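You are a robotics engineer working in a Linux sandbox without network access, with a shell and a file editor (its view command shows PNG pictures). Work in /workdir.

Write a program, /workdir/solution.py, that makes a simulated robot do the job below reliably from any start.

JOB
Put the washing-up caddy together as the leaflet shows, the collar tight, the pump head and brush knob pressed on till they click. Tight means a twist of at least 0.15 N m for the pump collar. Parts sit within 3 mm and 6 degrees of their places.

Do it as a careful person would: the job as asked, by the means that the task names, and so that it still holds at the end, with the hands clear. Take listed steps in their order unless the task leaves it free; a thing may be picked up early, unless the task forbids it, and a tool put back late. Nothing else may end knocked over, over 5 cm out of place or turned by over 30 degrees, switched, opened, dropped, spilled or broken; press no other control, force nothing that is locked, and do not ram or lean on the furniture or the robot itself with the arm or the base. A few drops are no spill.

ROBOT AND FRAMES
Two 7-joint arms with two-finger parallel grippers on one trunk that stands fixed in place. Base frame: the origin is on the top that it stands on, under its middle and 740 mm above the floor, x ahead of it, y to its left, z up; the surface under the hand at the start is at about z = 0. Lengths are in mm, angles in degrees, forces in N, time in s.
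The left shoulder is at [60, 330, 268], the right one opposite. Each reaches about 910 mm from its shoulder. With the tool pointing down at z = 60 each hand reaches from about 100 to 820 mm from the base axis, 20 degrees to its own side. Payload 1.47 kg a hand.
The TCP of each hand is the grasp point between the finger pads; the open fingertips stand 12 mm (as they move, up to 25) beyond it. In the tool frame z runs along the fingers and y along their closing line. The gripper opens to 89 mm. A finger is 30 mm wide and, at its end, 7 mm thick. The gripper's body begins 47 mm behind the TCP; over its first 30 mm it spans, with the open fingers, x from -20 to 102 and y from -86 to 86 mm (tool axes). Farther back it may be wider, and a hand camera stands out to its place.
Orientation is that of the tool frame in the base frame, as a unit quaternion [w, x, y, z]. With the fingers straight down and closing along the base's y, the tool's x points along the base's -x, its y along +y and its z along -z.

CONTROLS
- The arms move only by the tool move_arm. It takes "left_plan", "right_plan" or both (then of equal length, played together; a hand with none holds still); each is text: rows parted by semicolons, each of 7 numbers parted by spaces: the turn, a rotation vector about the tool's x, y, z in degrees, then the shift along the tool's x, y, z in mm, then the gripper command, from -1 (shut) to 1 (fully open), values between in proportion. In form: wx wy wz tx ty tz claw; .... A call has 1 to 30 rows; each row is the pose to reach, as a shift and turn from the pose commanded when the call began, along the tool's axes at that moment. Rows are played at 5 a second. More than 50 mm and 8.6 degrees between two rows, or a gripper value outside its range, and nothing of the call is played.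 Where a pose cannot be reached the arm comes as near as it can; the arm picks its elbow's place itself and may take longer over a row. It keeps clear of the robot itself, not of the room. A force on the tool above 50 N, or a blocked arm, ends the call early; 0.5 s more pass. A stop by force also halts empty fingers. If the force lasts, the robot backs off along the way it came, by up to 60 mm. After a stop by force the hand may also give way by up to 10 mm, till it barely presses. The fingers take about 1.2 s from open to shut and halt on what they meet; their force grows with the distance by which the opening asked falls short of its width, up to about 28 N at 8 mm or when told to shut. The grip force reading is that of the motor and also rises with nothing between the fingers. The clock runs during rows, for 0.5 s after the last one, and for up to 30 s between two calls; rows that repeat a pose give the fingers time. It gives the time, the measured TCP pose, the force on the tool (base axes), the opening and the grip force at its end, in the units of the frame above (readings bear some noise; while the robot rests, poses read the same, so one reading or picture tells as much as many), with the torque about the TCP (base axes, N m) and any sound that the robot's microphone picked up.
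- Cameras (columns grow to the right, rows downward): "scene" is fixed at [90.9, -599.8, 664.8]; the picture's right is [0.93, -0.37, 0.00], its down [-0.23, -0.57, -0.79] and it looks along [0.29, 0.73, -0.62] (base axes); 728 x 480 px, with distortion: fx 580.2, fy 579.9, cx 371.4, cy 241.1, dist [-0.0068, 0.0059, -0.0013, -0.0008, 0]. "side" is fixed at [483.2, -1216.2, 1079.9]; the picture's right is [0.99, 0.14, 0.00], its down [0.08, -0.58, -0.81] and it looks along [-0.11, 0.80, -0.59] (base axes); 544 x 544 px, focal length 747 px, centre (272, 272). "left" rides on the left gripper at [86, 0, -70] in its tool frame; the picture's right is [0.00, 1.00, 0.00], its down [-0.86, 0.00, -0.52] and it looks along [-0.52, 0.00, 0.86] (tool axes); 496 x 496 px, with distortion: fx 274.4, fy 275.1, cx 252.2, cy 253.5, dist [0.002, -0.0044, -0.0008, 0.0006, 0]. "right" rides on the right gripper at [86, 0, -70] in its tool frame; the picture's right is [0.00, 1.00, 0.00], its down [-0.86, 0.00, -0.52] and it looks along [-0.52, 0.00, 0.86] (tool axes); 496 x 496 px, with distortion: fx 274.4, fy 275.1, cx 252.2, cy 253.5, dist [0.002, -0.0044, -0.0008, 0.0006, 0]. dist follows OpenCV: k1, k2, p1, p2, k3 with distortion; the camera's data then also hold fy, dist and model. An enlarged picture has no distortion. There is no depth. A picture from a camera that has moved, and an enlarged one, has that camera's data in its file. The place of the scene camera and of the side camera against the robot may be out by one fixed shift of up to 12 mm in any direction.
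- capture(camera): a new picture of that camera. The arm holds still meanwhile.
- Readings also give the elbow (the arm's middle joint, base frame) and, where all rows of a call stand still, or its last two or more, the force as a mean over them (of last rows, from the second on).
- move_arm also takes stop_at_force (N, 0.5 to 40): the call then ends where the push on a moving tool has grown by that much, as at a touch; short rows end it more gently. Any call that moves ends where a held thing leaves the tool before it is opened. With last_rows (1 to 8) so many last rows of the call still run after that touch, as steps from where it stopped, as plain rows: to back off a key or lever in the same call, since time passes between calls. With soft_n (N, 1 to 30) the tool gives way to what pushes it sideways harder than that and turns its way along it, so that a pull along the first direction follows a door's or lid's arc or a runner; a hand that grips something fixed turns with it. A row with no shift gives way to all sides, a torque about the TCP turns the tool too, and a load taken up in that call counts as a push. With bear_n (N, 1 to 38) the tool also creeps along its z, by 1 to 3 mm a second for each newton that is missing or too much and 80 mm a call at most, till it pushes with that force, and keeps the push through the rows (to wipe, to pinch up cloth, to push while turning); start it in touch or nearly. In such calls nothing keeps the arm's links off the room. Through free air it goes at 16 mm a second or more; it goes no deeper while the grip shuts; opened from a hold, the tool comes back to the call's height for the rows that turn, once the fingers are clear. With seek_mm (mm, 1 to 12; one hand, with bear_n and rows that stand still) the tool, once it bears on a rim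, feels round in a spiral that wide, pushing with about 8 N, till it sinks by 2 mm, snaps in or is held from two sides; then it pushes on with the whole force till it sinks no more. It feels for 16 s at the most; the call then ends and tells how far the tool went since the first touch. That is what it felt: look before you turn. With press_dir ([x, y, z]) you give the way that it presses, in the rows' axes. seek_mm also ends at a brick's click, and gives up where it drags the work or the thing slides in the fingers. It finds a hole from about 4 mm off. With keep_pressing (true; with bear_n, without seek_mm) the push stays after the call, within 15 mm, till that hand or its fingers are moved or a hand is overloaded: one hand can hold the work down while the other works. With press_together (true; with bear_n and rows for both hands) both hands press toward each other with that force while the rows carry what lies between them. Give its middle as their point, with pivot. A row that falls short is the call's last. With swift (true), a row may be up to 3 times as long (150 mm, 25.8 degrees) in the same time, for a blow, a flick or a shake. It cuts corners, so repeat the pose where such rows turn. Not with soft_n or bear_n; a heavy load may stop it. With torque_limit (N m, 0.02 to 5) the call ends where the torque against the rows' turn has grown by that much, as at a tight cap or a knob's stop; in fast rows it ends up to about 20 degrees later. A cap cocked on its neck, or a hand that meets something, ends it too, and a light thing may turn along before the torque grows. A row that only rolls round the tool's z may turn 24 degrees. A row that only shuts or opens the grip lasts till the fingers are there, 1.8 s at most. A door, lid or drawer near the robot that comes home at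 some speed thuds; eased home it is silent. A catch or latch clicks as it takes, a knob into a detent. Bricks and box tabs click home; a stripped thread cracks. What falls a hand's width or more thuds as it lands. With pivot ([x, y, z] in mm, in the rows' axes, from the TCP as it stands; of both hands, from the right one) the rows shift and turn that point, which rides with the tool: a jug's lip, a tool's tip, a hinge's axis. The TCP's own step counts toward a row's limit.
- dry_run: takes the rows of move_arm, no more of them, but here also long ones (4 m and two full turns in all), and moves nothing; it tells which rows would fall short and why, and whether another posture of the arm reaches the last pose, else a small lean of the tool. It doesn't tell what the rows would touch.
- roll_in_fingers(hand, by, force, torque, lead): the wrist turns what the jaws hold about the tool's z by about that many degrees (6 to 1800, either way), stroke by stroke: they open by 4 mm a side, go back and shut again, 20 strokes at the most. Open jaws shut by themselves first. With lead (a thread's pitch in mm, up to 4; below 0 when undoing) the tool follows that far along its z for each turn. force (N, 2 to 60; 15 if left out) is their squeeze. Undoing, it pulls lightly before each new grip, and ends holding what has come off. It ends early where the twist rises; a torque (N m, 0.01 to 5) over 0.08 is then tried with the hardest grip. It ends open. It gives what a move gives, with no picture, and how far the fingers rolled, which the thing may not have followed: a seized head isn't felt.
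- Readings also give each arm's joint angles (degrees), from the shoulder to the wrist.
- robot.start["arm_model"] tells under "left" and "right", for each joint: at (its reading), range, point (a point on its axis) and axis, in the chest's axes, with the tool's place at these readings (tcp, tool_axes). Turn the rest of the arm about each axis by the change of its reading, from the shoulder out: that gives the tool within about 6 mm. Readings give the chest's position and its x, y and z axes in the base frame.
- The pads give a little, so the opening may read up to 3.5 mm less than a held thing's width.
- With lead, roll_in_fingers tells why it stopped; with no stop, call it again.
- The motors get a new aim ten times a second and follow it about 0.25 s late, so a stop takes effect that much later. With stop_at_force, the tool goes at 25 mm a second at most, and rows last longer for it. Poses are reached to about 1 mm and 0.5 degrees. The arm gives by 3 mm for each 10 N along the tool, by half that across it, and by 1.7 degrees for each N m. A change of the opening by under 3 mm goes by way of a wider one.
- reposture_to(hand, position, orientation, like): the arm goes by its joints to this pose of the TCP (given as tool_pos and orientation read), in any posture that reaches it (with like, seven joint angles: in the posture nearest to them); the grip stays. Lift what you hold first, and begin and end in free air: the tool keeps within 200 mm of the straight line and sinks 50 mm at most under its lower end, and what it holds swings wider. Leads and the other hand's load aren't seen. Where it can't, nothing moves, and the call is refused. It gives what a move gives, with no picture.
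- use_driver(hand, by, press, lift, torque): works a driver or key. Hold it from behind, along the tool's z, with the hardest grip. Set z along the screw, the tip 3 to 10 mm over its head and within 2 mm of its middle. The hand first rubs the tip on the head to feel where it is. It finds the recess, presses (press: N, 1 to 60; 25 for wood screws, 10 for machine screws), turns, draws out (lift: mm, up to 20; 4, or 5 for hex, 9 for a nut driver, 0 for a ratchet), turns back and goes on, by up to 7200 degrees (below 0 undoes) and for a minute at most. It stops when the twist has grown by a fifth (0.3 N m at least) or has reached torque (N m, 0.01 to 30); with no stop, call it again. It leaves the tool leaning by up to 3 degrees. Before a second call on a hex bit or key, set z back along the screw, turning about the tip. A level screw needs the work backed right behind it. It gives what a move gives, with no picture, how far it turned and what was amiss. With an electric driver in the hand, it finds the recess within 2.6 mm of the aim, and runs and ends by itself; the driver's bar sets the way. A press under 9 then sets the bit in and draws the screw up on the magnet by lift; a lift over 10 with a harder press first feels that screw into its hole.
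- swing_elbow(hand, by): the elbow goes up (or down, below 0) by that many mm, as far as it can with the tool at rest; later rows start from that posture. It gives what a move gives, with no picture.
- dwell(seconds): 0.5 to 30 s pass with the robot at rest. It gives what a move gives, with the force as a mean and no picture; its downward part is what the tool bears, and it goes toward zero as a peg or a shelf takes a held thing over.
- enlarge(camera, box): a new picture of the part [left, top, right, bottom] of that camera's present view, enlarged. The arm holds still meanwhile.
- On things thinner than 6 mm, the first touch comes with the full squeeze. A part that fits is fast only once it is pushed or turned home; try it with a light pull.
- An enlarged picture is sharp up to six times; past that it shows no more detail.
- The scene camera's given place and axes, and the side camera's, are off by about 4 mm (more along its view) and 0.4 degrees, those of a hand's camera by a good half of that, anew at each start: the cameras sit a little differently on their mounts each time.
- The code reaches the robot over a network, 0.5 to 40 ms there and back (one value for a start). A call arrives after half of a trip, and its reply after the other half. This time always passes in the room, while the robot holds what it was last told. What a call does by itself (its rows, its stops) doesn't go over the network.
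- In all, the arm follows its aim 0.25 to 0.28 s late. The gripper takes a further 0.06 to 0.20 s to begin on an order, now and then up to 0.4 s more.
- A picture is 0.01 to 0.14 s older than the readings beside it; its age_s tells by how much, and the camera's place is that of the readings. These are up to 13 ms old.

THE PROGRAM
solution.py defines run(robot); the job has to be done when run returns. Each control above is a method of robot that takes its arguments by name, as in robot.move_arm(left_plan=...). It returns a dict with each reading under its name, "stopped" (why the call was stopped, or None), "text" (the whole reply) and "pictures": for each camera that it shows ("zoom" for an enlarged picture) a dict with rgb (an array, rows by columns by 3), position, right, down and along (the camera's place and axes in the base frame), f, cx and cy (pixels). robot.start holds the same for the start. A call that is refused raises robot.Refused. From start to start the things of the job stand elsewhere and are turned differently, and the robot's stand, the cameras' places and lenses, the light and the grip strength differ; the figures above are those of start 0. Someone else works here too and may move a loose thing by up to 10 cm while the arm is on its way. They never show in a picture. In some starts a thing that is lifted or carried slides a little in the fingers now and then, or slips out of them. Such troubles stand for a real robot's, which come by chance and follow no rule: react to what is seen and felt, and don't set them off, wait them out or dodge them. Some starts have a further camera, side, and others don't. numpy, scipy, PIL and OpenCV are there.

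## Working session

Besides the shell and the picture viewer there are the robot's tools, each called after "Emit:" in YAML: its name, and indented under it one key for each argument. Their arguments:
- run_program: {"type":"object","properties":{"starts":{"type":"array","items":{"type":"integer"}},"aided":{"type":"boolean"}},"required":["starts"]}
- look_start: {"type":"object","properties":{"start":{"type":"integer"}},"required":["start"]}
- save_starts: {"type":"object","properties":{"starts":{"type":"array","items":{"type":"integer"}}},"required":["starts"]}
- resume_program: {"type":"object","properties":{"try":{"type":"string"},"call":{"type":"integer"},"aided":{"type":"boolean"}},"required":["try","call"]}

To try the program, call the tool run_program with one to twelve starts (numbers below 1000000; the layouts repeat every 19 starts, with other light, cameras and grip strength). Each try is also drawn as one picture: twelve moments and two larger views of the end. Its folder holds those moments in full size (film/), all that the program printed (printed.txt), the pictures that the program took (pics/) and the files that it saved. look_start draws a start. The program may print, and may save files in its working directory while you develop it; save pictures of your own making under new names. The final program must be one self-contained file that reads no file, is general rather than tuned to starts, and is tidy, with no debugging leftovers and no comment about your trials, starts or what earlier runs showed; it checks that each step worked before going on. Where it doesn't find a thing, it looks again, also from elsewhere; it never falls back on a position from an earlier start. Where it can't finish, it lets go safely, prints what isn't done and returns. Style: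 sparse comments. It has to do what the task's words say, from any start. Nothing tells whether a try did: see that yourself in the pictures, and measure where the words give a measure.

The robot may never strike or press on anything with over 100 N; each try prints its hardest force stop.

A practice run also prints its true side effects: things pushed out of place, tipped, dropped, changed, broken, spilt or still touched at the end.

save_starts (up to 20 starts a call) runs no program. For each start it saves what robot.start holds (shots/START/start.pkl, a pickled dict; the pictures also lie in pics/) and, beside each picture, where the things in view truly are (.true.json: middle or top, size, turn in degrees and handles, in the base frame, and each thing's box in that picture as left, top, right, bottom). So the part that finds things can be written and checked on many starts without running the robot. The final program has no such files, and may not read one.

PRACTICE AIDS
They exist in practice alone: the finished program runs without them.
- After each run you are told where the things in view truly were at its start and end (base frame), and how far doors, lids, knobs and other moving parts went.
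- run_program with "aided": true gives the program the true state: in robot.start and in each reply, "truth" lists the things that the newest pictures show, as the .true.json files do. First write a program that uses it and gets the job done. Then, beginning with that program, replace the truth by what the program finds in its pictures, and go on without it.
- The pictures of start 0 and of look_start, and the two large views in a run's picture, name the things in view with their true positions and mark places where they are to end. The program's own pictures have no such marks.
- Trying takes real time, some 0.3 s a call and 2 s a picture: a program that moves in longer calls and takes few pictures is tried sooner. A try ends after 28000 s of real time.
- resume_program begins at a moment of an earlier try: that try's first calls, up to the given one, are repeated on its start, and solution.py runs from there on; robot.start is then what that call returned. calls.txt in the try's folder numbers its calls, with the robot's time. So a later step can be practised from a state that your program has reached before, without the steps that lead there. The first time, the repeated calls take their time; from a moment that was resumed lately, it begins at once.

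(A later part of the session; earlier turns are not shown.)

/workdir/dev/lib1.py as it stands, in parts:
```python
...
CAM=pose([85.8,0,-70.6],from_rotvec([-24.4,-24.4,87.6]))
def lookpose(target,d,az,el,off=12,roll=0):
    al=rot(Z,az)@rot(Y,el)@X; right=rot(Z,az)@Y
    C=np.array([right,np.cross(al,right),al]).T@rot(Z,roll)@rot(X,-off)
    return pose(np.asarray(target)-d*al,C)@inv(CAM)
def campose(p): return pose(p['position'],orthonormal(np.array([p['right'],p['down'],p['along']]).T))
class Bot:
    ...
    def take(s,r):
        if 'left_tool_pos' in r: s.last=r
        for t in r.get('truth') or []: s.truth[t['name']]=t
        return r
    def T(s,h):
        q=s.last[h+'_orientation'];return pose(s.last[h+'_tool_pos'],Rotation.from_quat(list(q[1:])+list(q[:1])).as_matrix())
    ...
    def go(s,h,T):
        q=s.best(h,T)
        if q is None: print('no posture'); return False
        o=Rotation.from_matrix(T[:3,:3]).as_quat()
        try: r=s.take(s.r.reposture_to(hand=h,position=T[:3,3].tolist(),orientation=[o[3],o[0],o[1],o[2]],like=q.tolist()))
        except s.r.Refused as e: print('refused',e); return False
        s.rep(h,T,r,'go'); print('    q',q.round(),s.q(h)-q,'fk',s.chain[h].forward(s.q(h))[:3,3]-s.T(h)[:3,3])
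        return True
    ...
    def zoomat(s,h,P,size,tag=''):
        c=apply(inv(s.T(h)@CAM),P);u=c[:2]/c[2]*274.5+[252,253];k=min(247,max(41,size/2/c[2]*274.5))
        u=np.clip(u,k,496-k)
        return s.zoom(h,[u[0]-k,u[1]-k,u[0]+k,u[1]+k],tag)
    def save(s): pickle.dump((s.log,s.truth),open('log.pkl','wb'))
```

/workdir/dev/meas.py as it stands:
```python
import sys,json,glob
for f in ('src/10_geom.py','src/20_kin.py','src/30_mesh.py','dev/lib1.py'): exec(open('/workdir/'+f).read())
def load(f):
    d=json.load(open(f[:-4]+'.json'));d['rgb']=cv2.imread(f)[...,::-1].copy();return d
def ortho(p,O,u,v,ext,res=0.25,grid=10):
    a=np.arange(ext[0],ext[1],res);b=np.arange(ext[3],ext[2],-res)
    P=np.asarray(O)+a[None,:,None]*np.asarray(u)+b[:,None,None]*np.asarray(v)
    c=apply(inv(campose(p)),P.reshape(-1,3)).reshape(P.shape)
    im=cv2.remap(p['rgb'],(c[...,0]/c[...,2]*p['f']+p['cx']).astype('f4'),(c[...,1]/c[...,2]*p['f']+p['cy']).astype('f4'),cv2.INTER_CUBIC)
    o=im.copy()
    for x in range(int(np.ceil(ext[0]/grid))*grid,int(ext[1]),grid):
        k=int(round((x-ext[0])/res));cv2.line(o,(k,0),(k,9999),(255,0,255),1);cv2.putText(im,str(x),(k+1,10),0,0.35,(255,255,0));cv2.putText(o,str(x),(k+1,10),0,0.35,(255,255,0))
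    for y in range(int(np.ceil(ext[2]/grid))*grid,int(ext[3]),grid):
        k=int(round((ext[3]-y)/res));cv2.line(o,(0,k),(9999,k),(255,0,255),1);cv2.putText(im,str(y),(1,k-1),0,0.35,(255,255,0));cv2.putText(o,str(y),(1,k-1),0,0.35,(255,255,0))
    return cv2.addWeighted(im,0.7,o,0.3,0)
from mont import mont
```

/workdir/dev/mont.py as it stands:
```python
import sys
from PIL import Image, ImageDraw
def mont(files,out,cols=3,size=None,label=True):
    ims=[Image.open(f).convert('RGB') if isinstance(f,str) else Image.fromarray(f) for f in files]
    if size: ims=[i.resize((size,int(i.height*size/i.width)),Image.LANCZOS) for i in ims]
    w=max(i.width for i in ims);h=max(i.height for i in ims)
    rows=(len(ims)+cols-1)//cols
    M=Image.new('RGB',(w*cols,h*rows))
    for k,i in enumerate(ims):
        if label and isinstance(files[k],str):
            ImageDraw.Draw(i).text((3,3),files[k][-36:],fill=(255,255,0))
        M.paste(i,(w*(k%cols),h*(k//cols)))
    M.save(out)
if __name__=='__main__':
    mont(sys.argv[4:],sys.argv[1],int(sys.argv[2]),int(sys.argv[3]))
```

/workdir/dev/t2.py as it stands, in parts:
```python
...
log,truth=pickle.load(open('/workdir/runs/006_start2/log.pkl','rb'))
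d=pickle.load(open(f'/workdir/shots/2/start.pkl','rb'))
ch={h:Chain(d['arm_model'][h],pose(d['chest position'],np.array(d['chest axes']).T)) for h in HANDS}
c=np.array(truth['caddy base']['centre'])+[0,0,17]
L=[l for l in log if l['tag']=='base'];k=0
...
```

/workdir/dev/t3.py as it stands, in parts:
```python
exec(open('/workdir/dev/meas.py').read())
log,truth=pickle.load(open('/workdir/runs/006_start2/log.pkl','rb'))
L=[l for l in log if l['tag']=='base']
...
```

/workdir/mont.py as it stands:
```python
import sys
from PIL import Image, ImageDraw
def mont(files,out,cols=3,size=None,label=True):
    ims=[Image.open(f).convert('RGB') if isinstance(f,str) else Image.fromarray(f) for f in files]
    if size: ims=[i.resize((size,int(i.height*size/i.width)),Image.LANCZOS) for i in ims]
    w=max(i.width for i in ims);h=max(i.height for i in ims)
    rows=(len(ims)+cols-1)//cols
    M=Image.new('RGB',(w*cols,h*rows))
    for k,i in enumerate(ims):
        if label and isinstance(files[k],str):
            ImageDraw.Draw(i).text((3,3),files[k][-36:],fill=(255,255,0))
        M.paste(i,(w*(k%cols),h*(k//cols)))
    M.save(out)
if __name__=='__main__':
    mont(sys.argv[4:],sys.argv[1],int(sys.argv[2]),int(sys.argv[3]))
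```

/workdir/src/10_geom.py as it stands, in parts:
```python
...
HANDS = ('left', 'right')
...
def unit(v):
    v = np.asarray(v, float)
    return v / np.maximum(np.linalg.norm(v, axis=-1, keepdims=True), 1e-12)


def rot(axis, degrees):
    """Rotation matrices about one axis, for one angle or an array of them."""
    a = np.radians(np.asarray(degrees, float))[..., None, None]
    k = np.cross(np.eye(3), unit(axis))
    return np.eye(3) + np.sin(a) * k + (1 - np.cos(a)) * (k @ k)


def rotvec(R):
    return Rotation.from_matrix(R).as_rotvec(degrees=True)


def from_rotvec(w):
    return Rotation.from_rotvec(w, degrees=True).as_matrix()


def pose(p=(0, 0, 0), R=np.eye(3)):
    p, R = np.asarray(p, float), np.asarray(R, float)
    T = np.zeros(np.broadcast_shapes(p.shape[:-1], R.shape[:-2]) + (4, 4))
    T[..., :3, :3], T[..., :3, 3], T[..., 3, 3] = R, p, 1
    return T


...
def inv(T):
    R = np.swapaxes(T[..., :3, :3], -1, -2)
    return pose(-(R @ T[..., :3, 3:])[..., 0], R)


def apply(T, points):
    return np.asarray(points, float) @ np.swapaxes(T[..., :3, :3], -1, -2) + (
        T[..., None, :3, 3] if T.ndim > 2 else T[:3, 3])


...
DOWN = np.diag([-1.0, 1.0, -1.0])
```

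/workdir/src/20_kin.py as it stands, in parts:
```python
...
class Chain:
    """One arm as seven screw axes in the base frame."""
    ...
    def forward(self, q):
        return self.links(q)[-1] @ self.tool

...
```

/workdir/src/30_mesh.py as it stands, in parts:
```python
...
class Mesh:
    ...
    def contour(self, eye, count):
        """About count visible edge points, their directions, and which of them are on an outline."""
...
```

View /workdir/v/a.png

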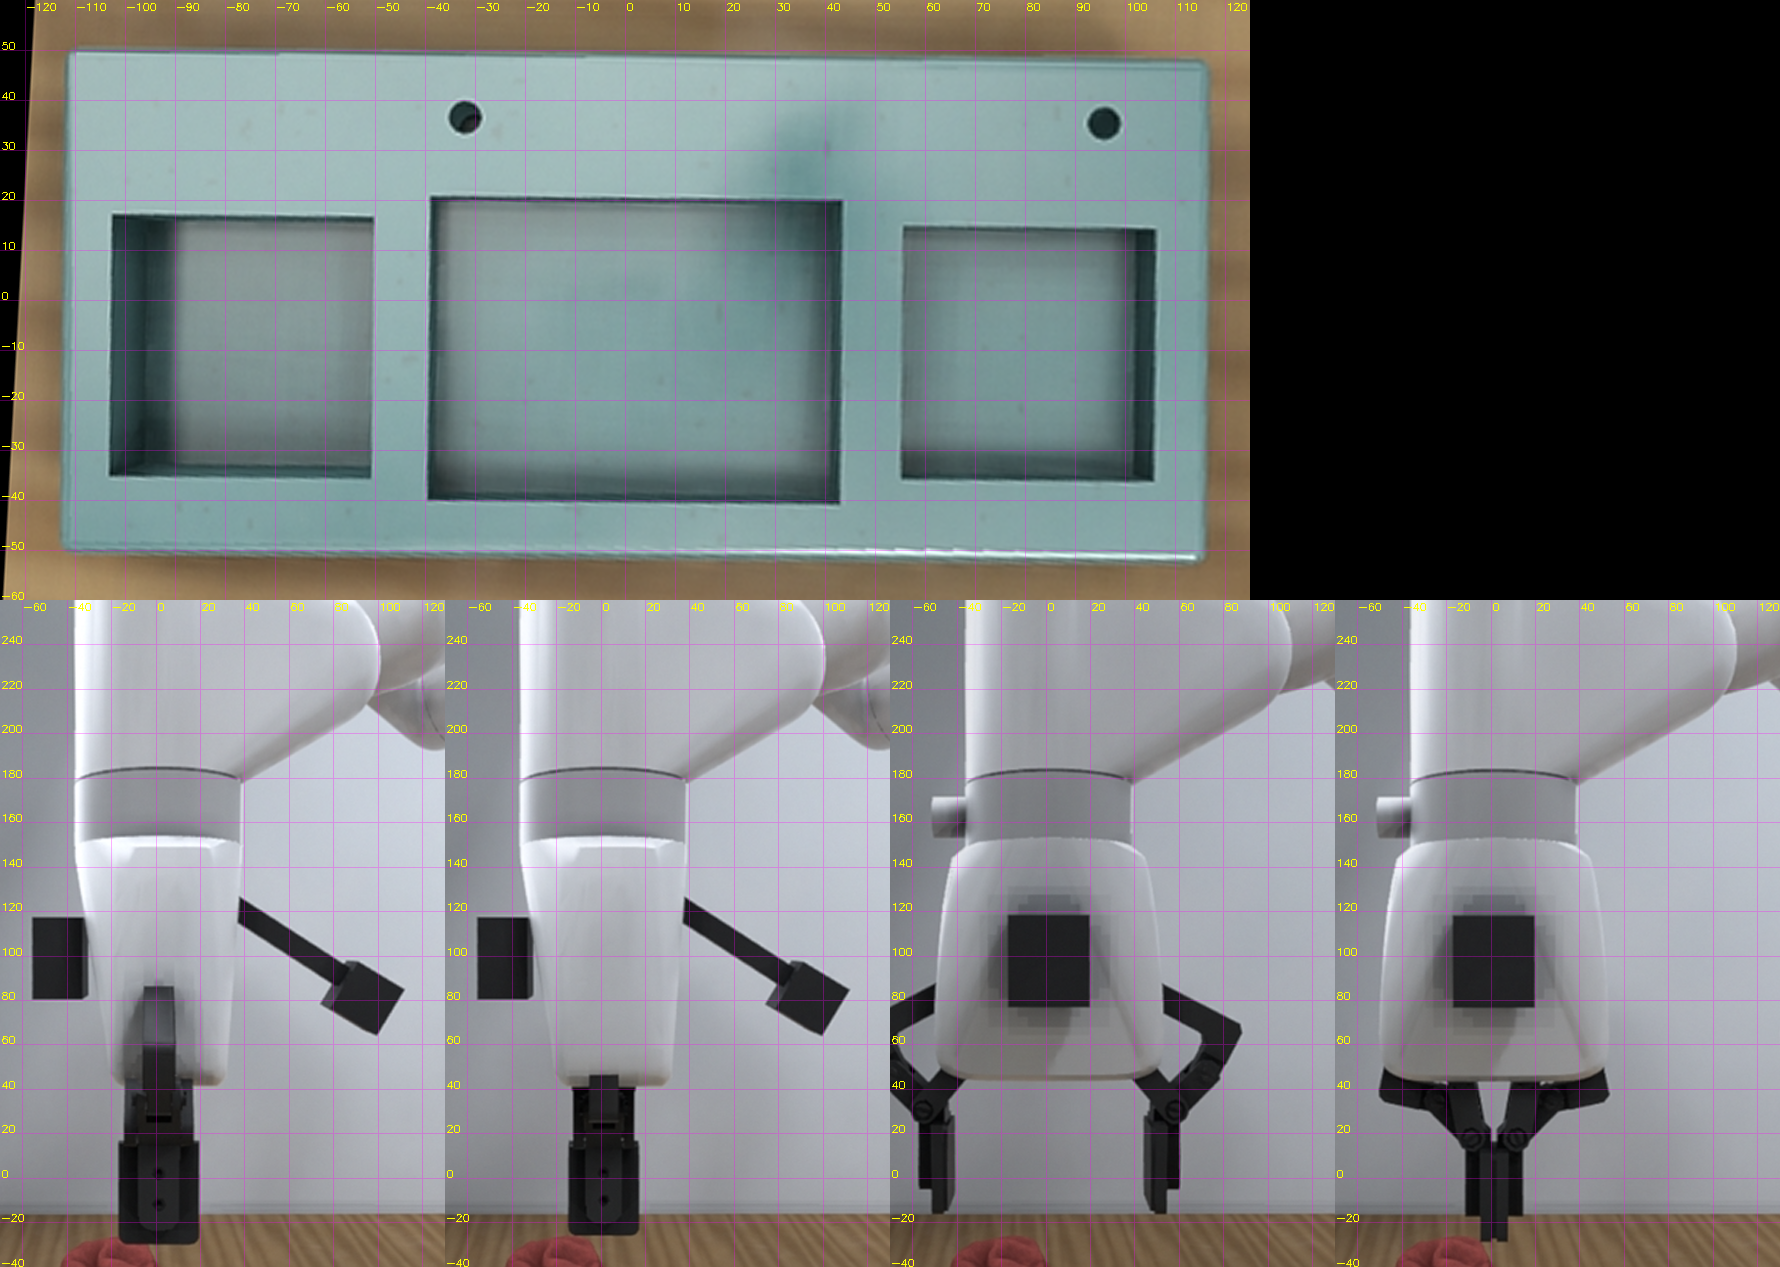

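```bash
cd /workdir; cat > dev/fit0.py <<'E'
class View:
    def __init__(s,pic,T=None):
        s.T=campose(pic) if T is None else T; s.f=pic['f']; s.c=np.array([pic['cx'],pic['cy']]); s.rgb=pic['rgb']; s.levels={}; s.block=[]
    @property
    def eye(s): return s.T[:3,3]
    def project(s,P):
        c=(P-s.T[:3,3])@s.T[:3,:3]; return c[...,:2]/c[...,2:]*s.f+s.c, c[...,2]
    def level(s,step):
        k=int(round(2*np.log2(max(step,1))))
        if k not in s.levels:
            im=s.rgb.astype('f4'); s.levels[k]=cv2.GaussianBlur(im,(0,0),0.6*2**(k/2))
        return s.levels[k]
MIX=np.array([[.33,.33,.33],[1.2,-1.2,0],[0,1.2,-1.2]],'f4')
def probe(v,P,D,reach):
    u,z=v.project(P); t=unit(v.project(P+0.01*D)[0]-u); n=t[:,::-1]*[1,-1]
    px=v.f/np.median(z); step=max(0.7,reach*px/8); K=max(3,int(np.ceil(reach*px/step)))+1
    k=np.arange(-K-1,K+2)
    xy=u[:,None,None]+n[:,None,None]*(k*step)[None,:,None,None]+t[:,None,None]*(np.array([-1.5,0,1.5])*max(step,1))[None,None,:,None]
    pr=cv2.remap(v.level(step),xy.reshape(len(u),-1,2).astype('f4'),None,cv2.INTER_LINEAR,borderMode=cv2.BORDER_REPLICATE).reshape(len(u),len(k),3,3).mean(2)
    g=np.linalg.norm((pr[:,2:]-pr[:,:-2])@MIX.T,axis=2)/(pr.mean((1,2))[:,None]+25)
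    a,b,c=g[:,:-2],g[:,1:-1],g[:,2:]
    peak=(b>=a)&(b>c); off=k[2:-2]+np.where(peak,0.5*(a-c)/np.minimum(a-2*b+c,-1e-9),0)
    s=peak*b/(b+0.12)
    j=np.argmax(s*np.exp(-0.5*(off/(0.6*K))**2),1); i=np.arange(len(u))
    h,w=v.rgb.shape[:2]; ok=(u[:,0]>2)&(u[:,0]<w-3)&(u[:,1]>2)&(u[:,1]<h-3)&(z>20)
    A=(np.c_[n,-np.sum(n*(u-v.c),1)/v.f])@v.T[:3,:3].T
    return A,off[i,j]*step*z/v.f,s[i,j]*ok,u,n
def draw(v,mesh,T,im=None,col=(255,0,255),sc=1):
    if im is None: im=cv2.resize(v.rgb,None,fx=sc,fy=sc,interpolation=cv2.INTER_CUBIC)
    P,D,rim=mesh.contour(apply(inv(T),v.eye),900)
    for x,y in (v.project(apply(T,P))[0]+0.5)*sc-0.5: cv2.circle(im,(int(x*16),int(y*16)),8,col,-1,cv2.LINE_AA,4)
    return im
def dpose(d,c): return pose(c+d[:3],from_rotvec(np.degrees(d[3:6])))@pose(-c)
E
cat > dev/t4.py <<'E'
exec(open('/workdir/dev/meas.py').read());exec(open('/workdir/dev/fit0.py').read())
from scipy.optimize import least_squares
log,truth=pickle.load(open('/workdir/runs/006_start2/log.pkl','rb'))
d=pickle.load(open(f'/workdir/shots/2/start.pkl','rb'))
ch={h:Chain(d['arm_model'][h],pose(d['chest position'],np.array(d['chest axes']).T)) for h in HANDS}
L=[l for l in log if l['tag']=='base']
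c=np.array(truth['caddy base']['centre'])+[0,0,17]
cmd=[lookpose(c,dd,-az,el) for s in (-1,1) for az,el,dd in ((0,89,300),(-s*90,89,300),(-s*180,89,300),(-s*90,60,300),(-s*40,50,280),(-s*130,70,250),(0,105,330))]
def model(g):
    P=[];D=[]
    for (cx,cy,hx,hy) in ((g[0],g[1],g[2],g[2]),(g[3],g[4],g[5],g[6]),(g[7],g[8],g[9],g[9])):
        for t in np.linspace(-.85,.85,12):
            for s in(-1,1):
                P+=[[cx+t*hx,cy+s*hy,35],[cx+s*hx,cy+t*hy,35]];D+=[X,Y]
    for hx in g[10:12]:
        for a in np.arange(16)*np.pi/8:
            P.append([hx+g[13]*np.cos(a),g[12]+g[13]*np.sin(a),35]);D.append([-np.sin(a),np.cos(a),0])
    return np.array(P),np.array(D)
g0=np.array([-79,-9.3,26.8,1.8,-9.3,42.2,31,82.5,-9.3,26,-33,98,37.5,3.4])
for mode in ('cam','cmd','fk','read'):
    base=[{'cam':campose(l['pic']),'cmd':T@CAM,'fk':ch[l['hand']].forward(l['q'][l['hand']])@CAM,'read':l['T'][l['hand']]@CAM}[mode] for l,T in zip(L,cmd)]
    V=[View(l['pic']) for l in L]
    def unpack(x):
        B=pose([330,-13,0]+x[:3],rot(Z,-87)@from_rotvec(x[3:6]));M={h:pose(x[6+6*k:9+6*k],from_rotvec(x[9+6*k:12+6*k])) for k,h in enumerate(HANDS)}
        for v,b,l in zip(V,base,L): v.T=b@M[l['hand']]; v.f=l['pic']['f']*(1+x[18+HANDS.index(l['hand'])]/100)
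        P,D=model(g0+x[20:]);return apply(B,P),D@B[:3,:3].T
    x=np.zeros(20+len(g0))
    if mode!='cam': x=xs.copy()
    for reach in (6,6,4,3,2,1.5,1):
        P,D=unpack(x);obs=[]
        for v in V:
            A,r,w,u,n=probe(v,P,D,reach);obs.append((u+n*(r*v.f/v.project(P)[1])[:,None],n,w))
        def res(x,w_=True):
            P,D=unpack(x);o=[np.sum((v.project(P)[0]-u)*n,1)*(w if w_ else 1) for v,(u,n,w) in zip(V,obs)]
            return np.concatenate(o+[x[20:]*(10 if reach>2 else .1),x[18:20]*(100 if reach>2 else FS),x[:2]*.1]) if w_ else o
        FS=float(sys.argv[1])
        x=least_squares(res,x,loss='cauchy',f_scale=reach/4,max_nfev=15).x
    if mode=='cam': xs=x
    print(mode,'rms px',np.array([np.median(np.abs(o))*1.48 for o in res(x,False)]))
    print(' base',x[:6],'\n L',x[6:12],'R',x[12:18],'f',x[18:20],'\n g',g0+x[20:])
E
python3 dev/t4.py 100; python3 dev/t4.py 0.01 | head -4
```

```text
cam rms px [0.14 0.33 1.29 0.27 0.66 0.15 0.16 1.2  0.43 1.59 0.22 0.51 0.92 0.46]
 base [ 0.29  2.3   0.22  0.2   0.14 -1.23] 
 L [  1.02   0.03 -10.2    0.07  -0.15   0.67] R [ 4.1   2.3  -8.03 -0.1  -1.12  0.27] f [-0.  0.] 
 g [-79.69  -9.42  27.03   1.56  -9.43  42.59  31.44  82.85  -9.48  26.17 -33.98  98.15  38.34   3.2 ]
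cmd rms px [0.15 0.1  0.83 0.19 0.19 0.34 0.16 2.94 0.57 0.31 1.03 2.2  0.31 0.37]
 base [ 0.06  2.3   0.72  0.22  0.26 -0.99] 
 L [-0.53  0.34 -7.8   0.24  0.09  0.54] R [-4.35  1.   -4.7  -0.45  0.35  0.47] f [ 0. -0.] 
 g [-78.68  -9.35  26.76   1.7   -9.39  42.13  31.13  82.17  -9.43  25.94 -33.45  97.24  37.87   3.18]
fk rms px [0.79 1.04 0.13 0.92 0.38 0.54 0.19 0.73 0.77 0.13 0.25 0.4  0.17 0.61]
 base [-0.32  1.91 -0.03 -0.23  0.33 -0.13] 
 L [ 0.72  1.8  -7.77  0.47  0.05 -0.35] R [-1.5   0.66 -5.72 -0.43  0.03 -0.32] f [-0.  0.] 
 g [-79.04  -9.5   26.81   1.65  -9.52  42.3   31.22  82.46  -9.57  26.04 -33.75  97.69  37.94   3.17]
read rms px [0.44 0.38 0.16 0.4  0.33 0.47 0.21 0.24 0.36 0.16 0.33 0.33 0.57 0.23]
 base [-0.03  2.15 -0.03 -0.01  0.16 -1.03] 
 L [ 1.43 -0.41 -2.72  0.26 -0.22  0.47] R [-0.65  0.53 -0.39 -0.22 -0.29  0.44] f [-0. -0.] 
 g [-77.66  -9.26  26.39   1.73  -9.24  41.6   30.69  81.23  -9.27  25.56 -32.99  96.1   37.38   3.1 ]
cam rms px [0.11 0.33 1.02 0.27 0.71 0.17 0.13 1.23 0.46 1.97 0.27 0.48 0.77 0.43]
 base [ 0.3   2.2   0.26  0.21  0.13 -1.24] 
 L [ 1.07 -0.17 -9.39 -0.01 -0.16  0.68] R [ 4.21  2.9  -9.61 -0.02 -1.14  0.28] f [-0.62  0.29] 
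 g [-79.95  -9.43  27.09   1.46  -9.45  42.71  31.54  83.03  -9.52  26.27 -34.16  98.39  38.45   3.21]
```

```bash
cd /workdir; cat > dev/t4.py <<'E'
exec(open('/workdir/dev/meas.py').read());exec(open('/workdir/dev/fit0.py').read())
from scipy.optimize import least_squares
log,truth=pickle.load(open('/workdir/runs/006_start2/log.pkl','rb'))
d=pickle.load(open(f'/workdir/shots/2/start.pkl','rb'))
ch={h:Chain(d['arm_model'][h],pose(d['chest position'],np.array(d['chest axes']).T)) for h in HANDS}
L=[l for l in log if l['tag']=='base']
c=np.array(truth['caddy base']['centre'])+[0,0,17]
cmd=[lookpose(c,dd,-az,el) for s in (-1,1) for az,el,dd in ((0,89,300),(-s*90,89,300),(-s*180,89,300),(-s*90,60,300),(-s*40,50,280),(-s*130,70,250),(0,105,330))]
def model(g):
    P=[];D=[]
    for (cx,cy,hx,hy) in ((g[0],g[1],g[2],g[2]),(g[3],g[4],g[5],g[6]),(g[7],g[8],g[9],g[9])):
        for t in np.linspace(-.85,.85,12):
            for s in(-1,1):
                P+=[[cx+t*hx,cy+s*hy,35],[cx+s*hx,cy+t*hy,35]];D+=[X,Y]
    for hx in g[10:12]:
        for a in np.arange(16)*np.pi/8:
            P.append([hx+g[13]*np.cos(a),g[12]+g[13]*np.sin(a),35]);D.append([-np.sin(a),np.cos(a),0])
    return np.array(P),np.array(D)
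g0=np.array([-79,-9.3,26.8,1.7,-9.3,42.2,31.1,82.4,-9.3,26,-33.6,97.5,38,3.2])
P,D=model(g0)
V=[View(l['pic']) for l in L];obs=[];ims=[]
B0=pose([330,-13,0],rot(Z,-87.3))
for v in V:
    best=[]
    for tr in range(12):
        B=dpose(np.r_[np.random.randn(3)*[2,2,5],0,0,0],c)@B0
        for reach in (5,4,3,3,2,2,1.5,1,1):
            Pw=apply(B,P);A,r,w,u,n=probe(v,Pw,D@B[:3,:3].T,reach)
            J=np.c_[A,np.cross(Pw-c,A)];ww=w.copy()
            for it in range(4):
                dl=np.linalg.solve(J.T@(J*ww[:,None])+np.diag([.01,.01,.01,1,1,1])*(3e4 if reach>2 else 1)**np.array([0,0,0,1,1,0]),J.T@(ww*r));ww=w/(1+((r-J@dl)/(reach/5))**2)
            B=dpose(dl,c)@B
        best.append((np.mean(w*np.exp(-(r/.3)**2)),tr,B,u+n*(r*v.f/v.project(Pw)[1])[:,None],n,w))
    b=max(best);obs.append(b[3:]);print(round(b[0],2),b[2][:3,3],rotvec(b[2][:3,:3]@B0[:3,:3].T))
    im=v.rgb.copy()
    for x,y in b[3]: im[int(y+.5),int(x+.5)]=(255,0,0)
    ims.append(im)
mont(ims[:4],'/workdir/v/a.png',4)
for FS in (100,.01):
  for mode in ('cam','cmd','fk','read'):
    base=[{'cam':campose(l['pic']),'cmd':T@CAM,'fk':ch[l['hand']].forward(l['q'][l['hand']])@CAM,'read':l['T'][l['hand']]@CAM}[mode] for l,T in zip(L,cmd)]
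    def unpack(x):
        B=pose([330,-13,0]+x[:3],rot(Z,-87)@from_rotvec(x[3:6]));M={h:pose(x[6+6*k:9+6*k],from_rotvec(x[9+6*k:12+6*k])) for k,h in enumerate(HANDS)}
        for v,b,l in zip(V,base,L): v.T=b@M[l['hand']]; v.f=l['pic']['f']*(1+x[18+HANDS.index(l['hand'])]/100)
        P,D=model(g0+x[20:]);return apply(B,P),D@B[:3,:3].T
    x=np.zeros(20+len(g0))
    def res(x,w_=True):
        P,D=unpack(x);o=[np.sum((v.project(P)[0]-u)*n,1)*(w if w_ else 1) for v,(u,n,w) in zip(V,obs)]
        return np.concatenate(o+[x[20:]*.1,x[18:20]*FS,x[23:25]*10]) if w_ else o
    for fs in(3,1,.4): x=least_squares(res,x,loss='cauchy',f_scale=fs,max_nfev=25).x
    print(mode,'rms px',np.array([np.median(np.abs(o))*1.48 for o in res(x,False)]))
    print(' base',x[:6],'L',x[6:12],'R',x[12:18],'f',x[18:20],'\n g',g0+x[20:])
E
python3 dev/t4.py
```

```text
0.75 [332.75 -11.59  -7.46] [ 0.08 -0.27 -0.24]
0.73 [329.13 -13.44  -7.49] [ 0.15  0.09 -0.24]
0.73 [327.41 -10.18  -7.46] [ 0.39  0.04 -0.28]
0.71 [328.99 -16.22  -5.05] [ 0.24  0.09 -0.38]
0.68 [334.31 -16.13  -3.78] [ 0.09 -0.05 -0.31]
0.72 [326.21 -13.66  -6.23] [ 0.33  0.17 -0.33]
0.71 [330.34 -11.5   -8.04] [ 0.04  0.1  -0.22]
0.7 [329.49  -8.06  -5.5 ] [ 0.5  -0.25 -0.3 ]
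0.7 [328.95 -11.61  -5.47] [ 0.13  0.03 -0.31]
0.7 [332.31 -12.16  -5.18] [-0.08 -0.28 -0.25]
0.67 [328.72  -8.58  -5.29] [ 0.04  0.2  -0.13]
0.61 [331.28  -7.6   -4.63] [ 0.25  0.21 -0.09]
0.67 [329.06 -11.53  -5.44] [-0.15  0.11 -0.25]
0.68 [327.45  -7.84  -4.97] [ 0.45  0.13 -0.4 ]
cam rms px [0.26 0.47 1.49 0.38 0.93 0.29 0.18 1.   0.48 1.54 0.28 0.27 0.84 0.36]
 base [ 0.24  2.49  0.4   0.11  0.08 -1.19] L [  1.41  -0.31 -10.14   0.    -0.19   0.61] R [ 3.23  2.98 -7.48  0.02 -0.98  0.3 ] f [-0. -0.] 
 g [-79.39  -9.29  26.98   1.7   -9.3   42.51  31.39  82.91  -9.35  26.15 -33.75  98.21  38.41   3.19]
cmd rms px [0.16 0.18 0.92 0.25 0.37 0.43 0.24 3.39 0.55 0.34 2.01 2.61 0.35 0.38]
 base [ 0.08  2.25  0.86  0.23  0.18 -0.82] L [-0.47  0.15 -6.71  0.24  0.11  0.4 ] R [-4.25  0.37 -3.67 -0.51  0.36  0.33] f [ 0. -0.] 
 g [-78.38  -9.27  26.66   1.7   -9.3   41.95  31.01  81.83  -9.34  25.82 -33.3   96.87  37.75   3.17]
fk rms px [0.74 0.94 0.16 0.91 0.39 0.67 0.25 0.7  0.76 0.15 0.26 0.42 0.23 0.57]
 base [-0.48  1.93 -0.04 -0.17  0.3  -0.15] L [ 0.43  1.76 -7.27  0.48  0.09 -0.34] R [-1.47  0.76 -5.29 -0.39  0.03 -0.31] f [-0.  0.] 
 g [-78.91  -9.28  26.78   1.7   -9.3   42.24  31.17  82.39  -9.34  25.98 -33.64  97.57  38.09   3.17]
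read rms px [0.48 0.43 0.2  0.45 0.39 0.55 0.25 0.26 0.39 0.17 0.39 0.37 0.56 0.26]
 base [-0.    2.11 -0.01 -0.02  0.18 -1.06] L [ 1.58 -0.03 -3.69  0.29 -0.25  0.49] R [-0.76  0.83 -1.31 -0.2  -0.28  0.47] f [-0. -0.] 
 g [-77.93  -9.31  26.47   1.7   -9.3   41.71  30.78  81.43  -9.32  25.65 -33.14  96.35  37.47   3.12]
cam rms px [0.3  0.61 1.81 0.35 0.92 0.33 0.18 0.91 0.47 1.34 0.29 0.22 0.87 0.35]
 base [ 0.28  2.51  0.47  0.07  0.04 -1.13] L [  1.36  -0.41 -10.46  -0.    -0.16   0.55] R [ 2.77  2.94 -6.11  0.02 -0.9   0.26] f [ 0.24 -0.31] 
 g [-79.29  -9.3   26.95   1.7   -9.3   42.44  31.33  82.75  -9.34  26.09 -33.7   98.02  38.33   3.18]
cmd rms px [0.16 0.2  0.85 0.26 0.36 0.41 0.24 3.34 0.52 0.36 1.83 2.43 0.36 0.33]
 base [ 0.09  2.25  0.89  0.26  0.17 -0.85] L [-0.35  0.72 -8.7   0.31  0.09  0.41] R [-4.19 -0.09 -3.05 -0.63  0.35  0.36] f [ 0.44 -0.54] 
 g [-78.63  -9.29  26.76   1.7   -9.3   42.06  31.09  82.01  -9.32  25.87 -33.4   97.04  37.86   3.18]
fk rms px [0.73 0.95 0.17 1.08 0.41 0.7  0.21 0.67 0.75 0.15 0.26 0.43 0.23 0.6 ]
 base [-0.54  1.93 -0.01 -0.21  0.31 -0.22] L [ 0.12  1.48 -4.43  0.4   0.13 -0.26] R [-1.45  1.04 -6.22 -0.37  0.01 -0.24] f [-1.26  0.03] 
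 g [-79.13  -9.27  26.85   1.7   -9.3   42.36  31.25  82.63  -9.35  26.07 -33.73  97.87  38.22   3.17]
read rms px [0.48 0.51 0.2  0.41 0.38 0.53 0.24 0.28 0.35 0.16 0.37 0.46 0.55 0.28]
 base [-0.08  2.12  0.07 -0.03  0.19 -1.09] L [ 1.59  0.43 -4.92  0.29 -0.26  0.52] R [-0.85  1.15 -2.11 -0.24 -0.27  0.5 ] f [-0.36 -0.53] 
 g [-78.52  -9.31  26.67   1.7   -9.3   42.03  31.01  82.02  -9.32  25.84 -33.4   97.04  37.82   3.14]
```

```bash
cd /workdir; cat >> dev/fit0.py <<'E'
def gn(res,x,nrob,fs=(3,2,1,.6,.4,.4,.4)):
    for f in fs:
        r=res(x);J=np.stack([(res(x+1e-3*e)-r)/1e-3 for e in np.eye(len(x))],1)
        w=np.ones(len(r))
        for it in range(5):
            d=-np.linalg.solve(J.T@(J*w[:,None])+1e-6*np.eye(len(x)),J.T@(w*r));w[:nrob]=1/(1+((r+J@d)[:nrob]/f)**2)
        x=x+d
    return x
E
sed -i 's/    for fs in(3,1,.4): x=least.*/    x=gn(res,x,len(P)*len(V))/' dev/t4.py; python3 dev/t4.py | tail -24
```

```text
cam rms px [0.36 0.56 1.52 0.42 0.9  0.31 0.17 0.95 0.53 1.37 0.29 0.2  0.87 0.32]
 base [ 0.28  2.51  0.5   0.05  0.03 -1.13] L [  1.57  -0.5  -10.08  -0.03  -0.2    0.55] R [ 2.76  3.42 -7.14  0.1  -0.9   0.28] f [ 0. -0.] 
 g [-79.31  -9.28  26.97   1.7   -9.3   42.47  31.37  82.84  -9.34  26.13 -33.71  98.14  38.37   3.18]
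cmd rms px [0.16 0.29 0.86 0.31 0.54 0.46 0.3  3.13 0.49 0.29 2.38 1.82 0.57 0.36]
 base [ 0.22  2.19  1.01  0.26  0.05 -0.71] L [-0.43 -0.32 -5.14  0.21  0.14  0.29] R [-3.82 -0.89 -2.15 -0.67  0.31  0.25] f [ 0. -0.] 
 g [-77.93  -9.3   26.53   1.7   -9.3   41.7   30.83  81.34  -9.3   25.65 -33.08  96.28  37.44   3.14]
fk rms px [0.8  0.85 0.19 0.98 0.35 0.82 0.25 0.71 0.79 0.15 0.26 0.4  0.23 0.55]
 base [-0.46  1.91 -0.08 -0.15  0.27 -0.14] L [ 0.07  1.76 -6.88  0.49  0.15 -0.33] R [-1.46  0.73 -4.96 -0.38  0.03 -0.32] f [-0.  0.] 
 g [-78.85  -9.28  26.76   1.7   -9.3   42.2   31.13  82.29  -9.34  25.95 -33.59  97.45  38.04   3.16]
read rms px [0.5  0.42 0.21 0.45 0.39 0.55 0.25 0.27 0.39 0.17 0.39 0.38 0.58 0.26]
 base [-0.01  2.11 -0.   -0.02  0.18 -1.07] L [ 1.6   0.07 -3.98  0.3  -0.26  0.5 ] R [-0.76  0.9  -1.59 -0.2  -0.28  0.48] f [-0. -0.] 
 g [-78.    -9.31  26.5    1.7   -9.3   41.75  30.81  81.51  -9.32  25.67 -33.17  96.44  37.52   3.12]
cam rms px [0.38 0.73 2.03 0.44 0.87 0.35 0.18 0.9  0.5  1.12 0.37 0.15 0.84 0.38]
 base [ 0.3   2.5   0.57 -0.02 -0.04 -1.02] L [  1.41  -0.41 -10.83   0.    -0.14   0.44] R [ 2.04  3.21 -4.25  0.08 -0.76  0.2 ] f [ 0.44 -0.81] 
 g [-79.22  -9.32  26.95   1.7   -9.3   42.38  31.29  82.61  -9.3   26.02 -33.63  97.87  38.27   3.17]
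cmd rms px [0.23 0.33 0.82 0.33 0.54 0.43 0.3  3.12 0.5  0.3  2.38 1.79 0.53 0.3 ]
 base [ 0.27  2.17  0.95  0.28  0.03 -0.67] L [-0.32  0.   -7.04  0.3   0.13  0.23] R [-3.8  -1.43 -0.73 -0.74  0.32  0.19] f [ 0.97 -0.26] 
 g [-77.8   -9.32  26.5    1.7   -9.3   41.6   30.75  81.09  -9.27  25.55 -33.01  95.98  37.33   3.14]
fk rms px [0.75 0.91 0.19 1.06 0.41 0.72 0.22 0.67 0.74 0.15 0.25 0.44 0.24 0.61]
 base [-0.53  1.93 -0.   -0.2   0.31 -0.22] L [ 0.05  1.51 -4.45  0.4   0.14 -0.25] R [-1.44  1.05 -6.16 -0.36  0.01 -0.24] f [-1.23  0.03] 
 g [-79.11  -9.27  26.84   1.7   -9.3   42.35  31.25  82.62  -9.35  26.06 -33.72  97.84  38.21   3.17]
read rms px [0.48 0.5  0.2  0.43 0.39 0.54 0.24 0.29 0.35 0.16 0.38 0.46 0.56 0.28]
 base [-0.09  2.12  0.07 -0.03  0.19 -1.09] L [ 1.6   0.53 -5.24  0.29 -0.26  0.52] R [-0.86  1.21 -2.3  -0.24 -0.27  0.5 ] f [-0.36 -0.57] 
 g [-78.6   -9.31  26.7    1.7   -9.3   42.07  31.05  82.09  -9.32  25.86 -33.44  97.13  37.87   3.14]
```

```bash
cd /workdir; cat src/10_geom.py src/20_kin.py dev/lib1.py - > solution.py <<'E'
def run(robot):
    b=Bot(robot); b.rep=lambda *a:None
    import builtins; pr=print; globals()['print']=lambda *a,**k:None
    c=np.array(b.truth['caddy base']['centre'])+[0,0,17]
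    rng=np.random.default_rng(0)
    b.go('right',pose([330,-430,330],DOWN));h='left'
    def shot(T,tag):
        b.zoomat(h,c,270,tag); b.log[-1]['cmd']=T
    T=lookpose(c,300,0,80);b.go(h,T);shot(T,'small')
    for k in range(12):
        d=rng.normal(size=3)*[0,.3,1,5][k%4]; T=T@pose(d)
        b.take(robot.move_arm(left_plan='0 0 0 %.3f %.3f %.3f 1'%tuple(d)));shot(T,'small')
        if k%4==3: b.take(robot.dwell(seconds=1.5));shot(T,'small')
    for az in np.linspace(25,-235,24):
        T=lookpose(c,rng.uniform(230,340),az,rng.uniform(50,100),roll=rng.uniform(-15,15))
        if b.go(h,T): shot(T,'big')
    b.save()
E
cat > last.sh <<'E'
ls -d /workdir/runs/* | tail -${1:-1}
E
chmod +x last.sh
```

```text
(no output)
```

Emit:
run_program:
  starts: [2]
  aided: true

```text
start 2: the program ran to its end; ended at 57 s after 81 calls; force stops 0; side effects: none; picture: runs/007_start2/film.png
truly, at the start (base frame, mm): caddy base middle [330.0, -13.0, 18.0], turned -87.0 degrees; square soap bottle middle [152.0, 173.0, 48.0], turned 6.0 degrees; soap pump middle [369.0, 189.0, 74.0], turned -93.0 degrees; sponge grate middle [257.0, -281.0, 40.0], turned 21.0 degrees; brush head middle [354.0, -205.0, 44.0], turned 54.0 degrees; cloth rail middle [408.0, -260.0, 67.0], turned 2.0 degrees; pump collar middle [308.0, 365.0, 9.0], turned -15.0 degrees; pump head middle [217.0, -72.0, 12.0], turned 134.0 degrees; brush knob middle [345.0, -302.0, 43.0], turned -88.0 degrees; leaflet middle [558.0, 56.0, 133.0], turned -87.0 degrees; rail packing middle [328.0, -263.0, 12.0], turned -88.0 degrees; pump packing middle [316.0, 232.0, 24.0], turned -93.0 degrees; yellow baby t-shirt middle [373.0, -480.0, 23.0], its own corners (two of the hem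, then the upper outer ends) [[429.0, -528.0, 35.0], [277.0, -530.0, 2.0], [359.0, -384.0, 1.0], [448.0, -511.0, 27.0]], the middle of its top edge [439.0, -525.0, 2.0], 25% lying open
truly, at the end (base frame, mm): caddy base middle [330.0, -13.0, 18.0], turned -87.0 degrees; square soap bottle middle [152.0, 173.0, 48.0], turned 6.0 degrees; soap pump middle [369.0, 189.0, 74.0], turned -93.0 degrees; sponge grate middle [257.0, -281.0, 40.0], turned 21.0 degrees; brush head middle [354.0, -205.0, 44.0], turned 54.0 degrees; cloth rail middle [408.0, -260.0, 67.0], turned 2.0 degrees; pump collar middle [308.0, 365.0, 9.0], turned -15.0 degrees; pump head middle [217.0, -72.0, 12.0], turned 134.0 degrees; brush knob middle [345.0, -302.0, 43.0], turned -88.0 degrees; leaflet middle [558.0, 56.0, 133.0], turned -87.0 degrees; yellow baby t-shirt middle [373.0, -480.0, 23.0], its own corners (two of the hem, then the upper outer ends) [[429.0, -528.0, 35.0], [277.0, -530.0, 2.0], [359.0, -384.0, 1.0], [448.0, -511.0, 27.0]], the middle of its top edge [439.0, -525.0, 2.0], 25% lying open; pump packing middle [316.0, 232.0, 24.0], turned -93.0 degrees; rail packing middle [328.0, -263.0, 12.0], turned -88.0 degrees
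```

```bash
cd /workdir; python3 - <<'E'
s=open('dev/t4.py').read()
s=s.replace('006_start2','007_start2').replace("L=[l for l in log if l['tag']=='base']","L=log")
s=s.replace(s[s.index('cmd=['):s.index('def model')],"cmd=[l['cmd'] for l in L]\n")
s=s.replace("print(round(b[0],2),b[2][:3,3],rotvec(b[2][:3,:3]@B0[:3,:3].T))","PN.append(inv(b[2])@v.T)").replace("obs=[];ims=[]","obs=[];ims=[];PN=[]")
s=s.replace("for FS in (100,.01):","pickle.dump((obs,PN),open('/workdir/v/obs.pkl','wb'))\nfor FS in (100,):")
s=s.replace("x[20:]*.1,","x[20:]*.1,x[12:18],")
s+='''
    if mode=='read':
        B=pose([330,-13,0]+x[:3],rot(Z,-87)@from_rotvec(x[3:6]))
for k in range(16):
    l=L[k];ref=lambda T,T0:np.r_[apply(T0@inv(T),c)-c,rotvec(T0[:3,:3]@T[:3,:3].T)[2]]
    print(k,'img',ref(B@PN[k]@inv(CAM)@inv(cmd[k]),B@PN[0]@inv(CAM)@inv(cmd[0])),'read',ref(l['T']['left']@inv(cmd[k]),L[0]['T']['left']@inv(cmd[0])),'cam',ref(campose(l['pic'])@inv(CAM)@inv(cmd[k]),campose(L[0]['pic'])@inv(CAM)@inv(cmd[0])))
'''
open('dev/t5.py','w').write(s)
E
python3 dev/t5.py
```

```text
cam rms px [0.3  0.19 0.13 0.26 0.07 0.17 0.14 0.15 0.16 0.38 0.27 0.19 0.26 0.36 0.16 0.23 0.24 0.16 1.12 0.58 0.78 0.35 0.66 0.32 0.3  0.15 0.53 0.36 0.38
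 0.15 0.67 0.32 0.08 0.27 0.26 0.41 0.68 0.18 0.15 0.18]
 base [ 0.15  2.23 -0.07  0.12  0.12 -0.88] L [ 0.27 -1.68 -4.05 -0.    0.02  0.36] R [0. 0. 0. 0. 0. 0.] f [0. 0.] 
 g [-77.91  -9.3   26.51   1.7   -9.3   41.73  30.79  81.34  -9.29  25.64 -33.13  96.3   37.49   3.15]
cmd rms px [1.33 1.12 1.5  0.47 0.63 1.1  1.05 0.54 1.15 0.71 0.45 0.33 0.83 0.42 0.48 0.51 1.32 2.89 2.47 1.23 0.31 1.92 0.64 1.34 2.89 2.75 0.46 0.91 0.83
 3.45 3.41 3.07 0.48 0.44 0.68 0.56 0.55 1.43 1.11 1.11]
 base [-0.23  2.28  0.5   0.15  0.08 -0.24] L [-1.22 -1.68 -3.58 -0.07  0.41 -0.07] R [0. 0. 0. 0. 0. 0.] f [0. 0.] 
 g [-77.62  -9.27  26.43   1.7   -9.3   41.6   30.7   81.07  -9.28  25.56 -33.04  95.94  37.32   3.13]
fk rms px [0.62 0.53 0.53 1.17 1.26 0.24 0.27 0.23 1.42 0.86 1.36 1.34 1.36 0.49 0.27 0.91 0.73 1.08 0.54 0.39 0.98 0.64 1.03 0.53 0.97 0.98 1.67 0.26 0.28
 0.56 0.58 0.55 1.06 0.28 1.44 0.25 0.16 0.68 0.23 0.76]
 base [-0.1   1.82 -0.    0.17 -0.01 -1.13] L [-0.91 -0.7  -5.85  0.11  0.15  0.69] R [0. 0. 0. 0. 0. 0.] f [0. 0.] 
 g [-78.52  -9.33  26.71   1.7   -9.3   42.03  31.01  81.85  -9.27  25.79 -33.42  96.79  37.8    3.17]
read rms px [0.51 0.1  0.13 0.1  0.34 0.24 0.23 0.23 1.21 0.51 0.5  0.3  0.49 0.19 0.43 0.42 1.08 0.33 1.14 0.77 0.28 0.84 0.17 0.2  0.21 0.63 0.78 0.16 0.41
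 0.3  0.29 0.21 0.28 0.25 0.31 1.05 0.98 0.57 0.42 0.75]
 base [-0.03  2.1  -0.1   0.1   0.   -0.85] L [ 0.23 -1.64 -4.62 -0.02  0.    0.38] R [0. 0. 0. 0. 0. 0.] f [0. 0.] 
 g [-78.09  -9.3   26.58   1.7   -9.3   41.83  30.86  81.52  -9.29  25.68 -33.22  96.46  37.59   3.15]
0 img [0. 0. 0. 0.] read [ 0. -0.  0.  0.] cam [0. 0. 0. 0.]
1 img [ 0.03  0.14  0.09 -0.03] read [ 0.  -0.1  0.   0. ] cam [ 0.09  0.05  0.02 -0.04]
2 img [-0.02 -0.03 -0.05 -0.03] read [-0.05 -0.26 -0.1   0.  ] cam [ 0.08 -0.18 -0.08 -0.04]
3 img [ 0.34  0.23  0.06 -0.07] read [ 0.27 -0.02 -0.    0.  ] cam [ 0.57  0.2   0.23 -0.06]
4 img [ 0.15  0.37  0.19 -0.03] read [ 0.31  0.17  0.05 -0.  ] cam [ 0.33  0.29  0.26 -0.05]
5 img [-0.02  0.74  0.29 -0.03] read [-0.11  0.37  0.1   0.  ] cam [ 0.25  0.59  0.34 -0.05]
6 img [-0.01  0.72  0.29 -0.03] read [-0.11  0.37  0.1   0.  ] cam [ 0.25  0.59  0.34 -0.05]
7 img [ 0.2   0.57  0.34 -0.03] read [0.12 0.21 0.16 0.  ] cam [ 0.48  0.45  0.4  -0.05]
8 img [ 0.91  0.62  0.69 -0.02] read [ 0.84  0.97  0.66 -0.01] cam [ 1.19  0.55  0.7  -0.02]
9 img [0.59 0.99 0.86 0.03] read [0.61 0.43 0.78 0.  ] cam [0.63 0.61 0.87 0.01]
10 img [ 0.58  0.85  0.84 -0.03] read [0.51 0.23 0.78 0.  ] cam [ 0.63  0.53  0.81 -0.03]
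11 img [ 0.54  0.8   0.9  -0.03] read [0.51 0.23 0.68 0.  ] cam [ 0.63  0.53  0.81 -0.03]
12 img [ 0.84  0.7   0.73 -0.03] read [0.78 0.09 0.67 0.  ] cam [ 0.9   0.4   0.7  -0.03]
13 img [ 0.31  0.49  0.98 -0.07] read [ 0.21  0.09  0.97 -0.11] cam [ 0.55  0.2   1.11 -0.07]
14 img [0.71 0.67 0.73 0.  ] read [0.55 0.06 0.73 0.  ] cam [ 0.72  0.54  0.76 -0.01]
15 img [ 0.28  0.46  0.64 -0.03] read [ 0.15 -0.14  0.53  0.  ] cam [ 0.28  0.37  0.65 -0.04]
```

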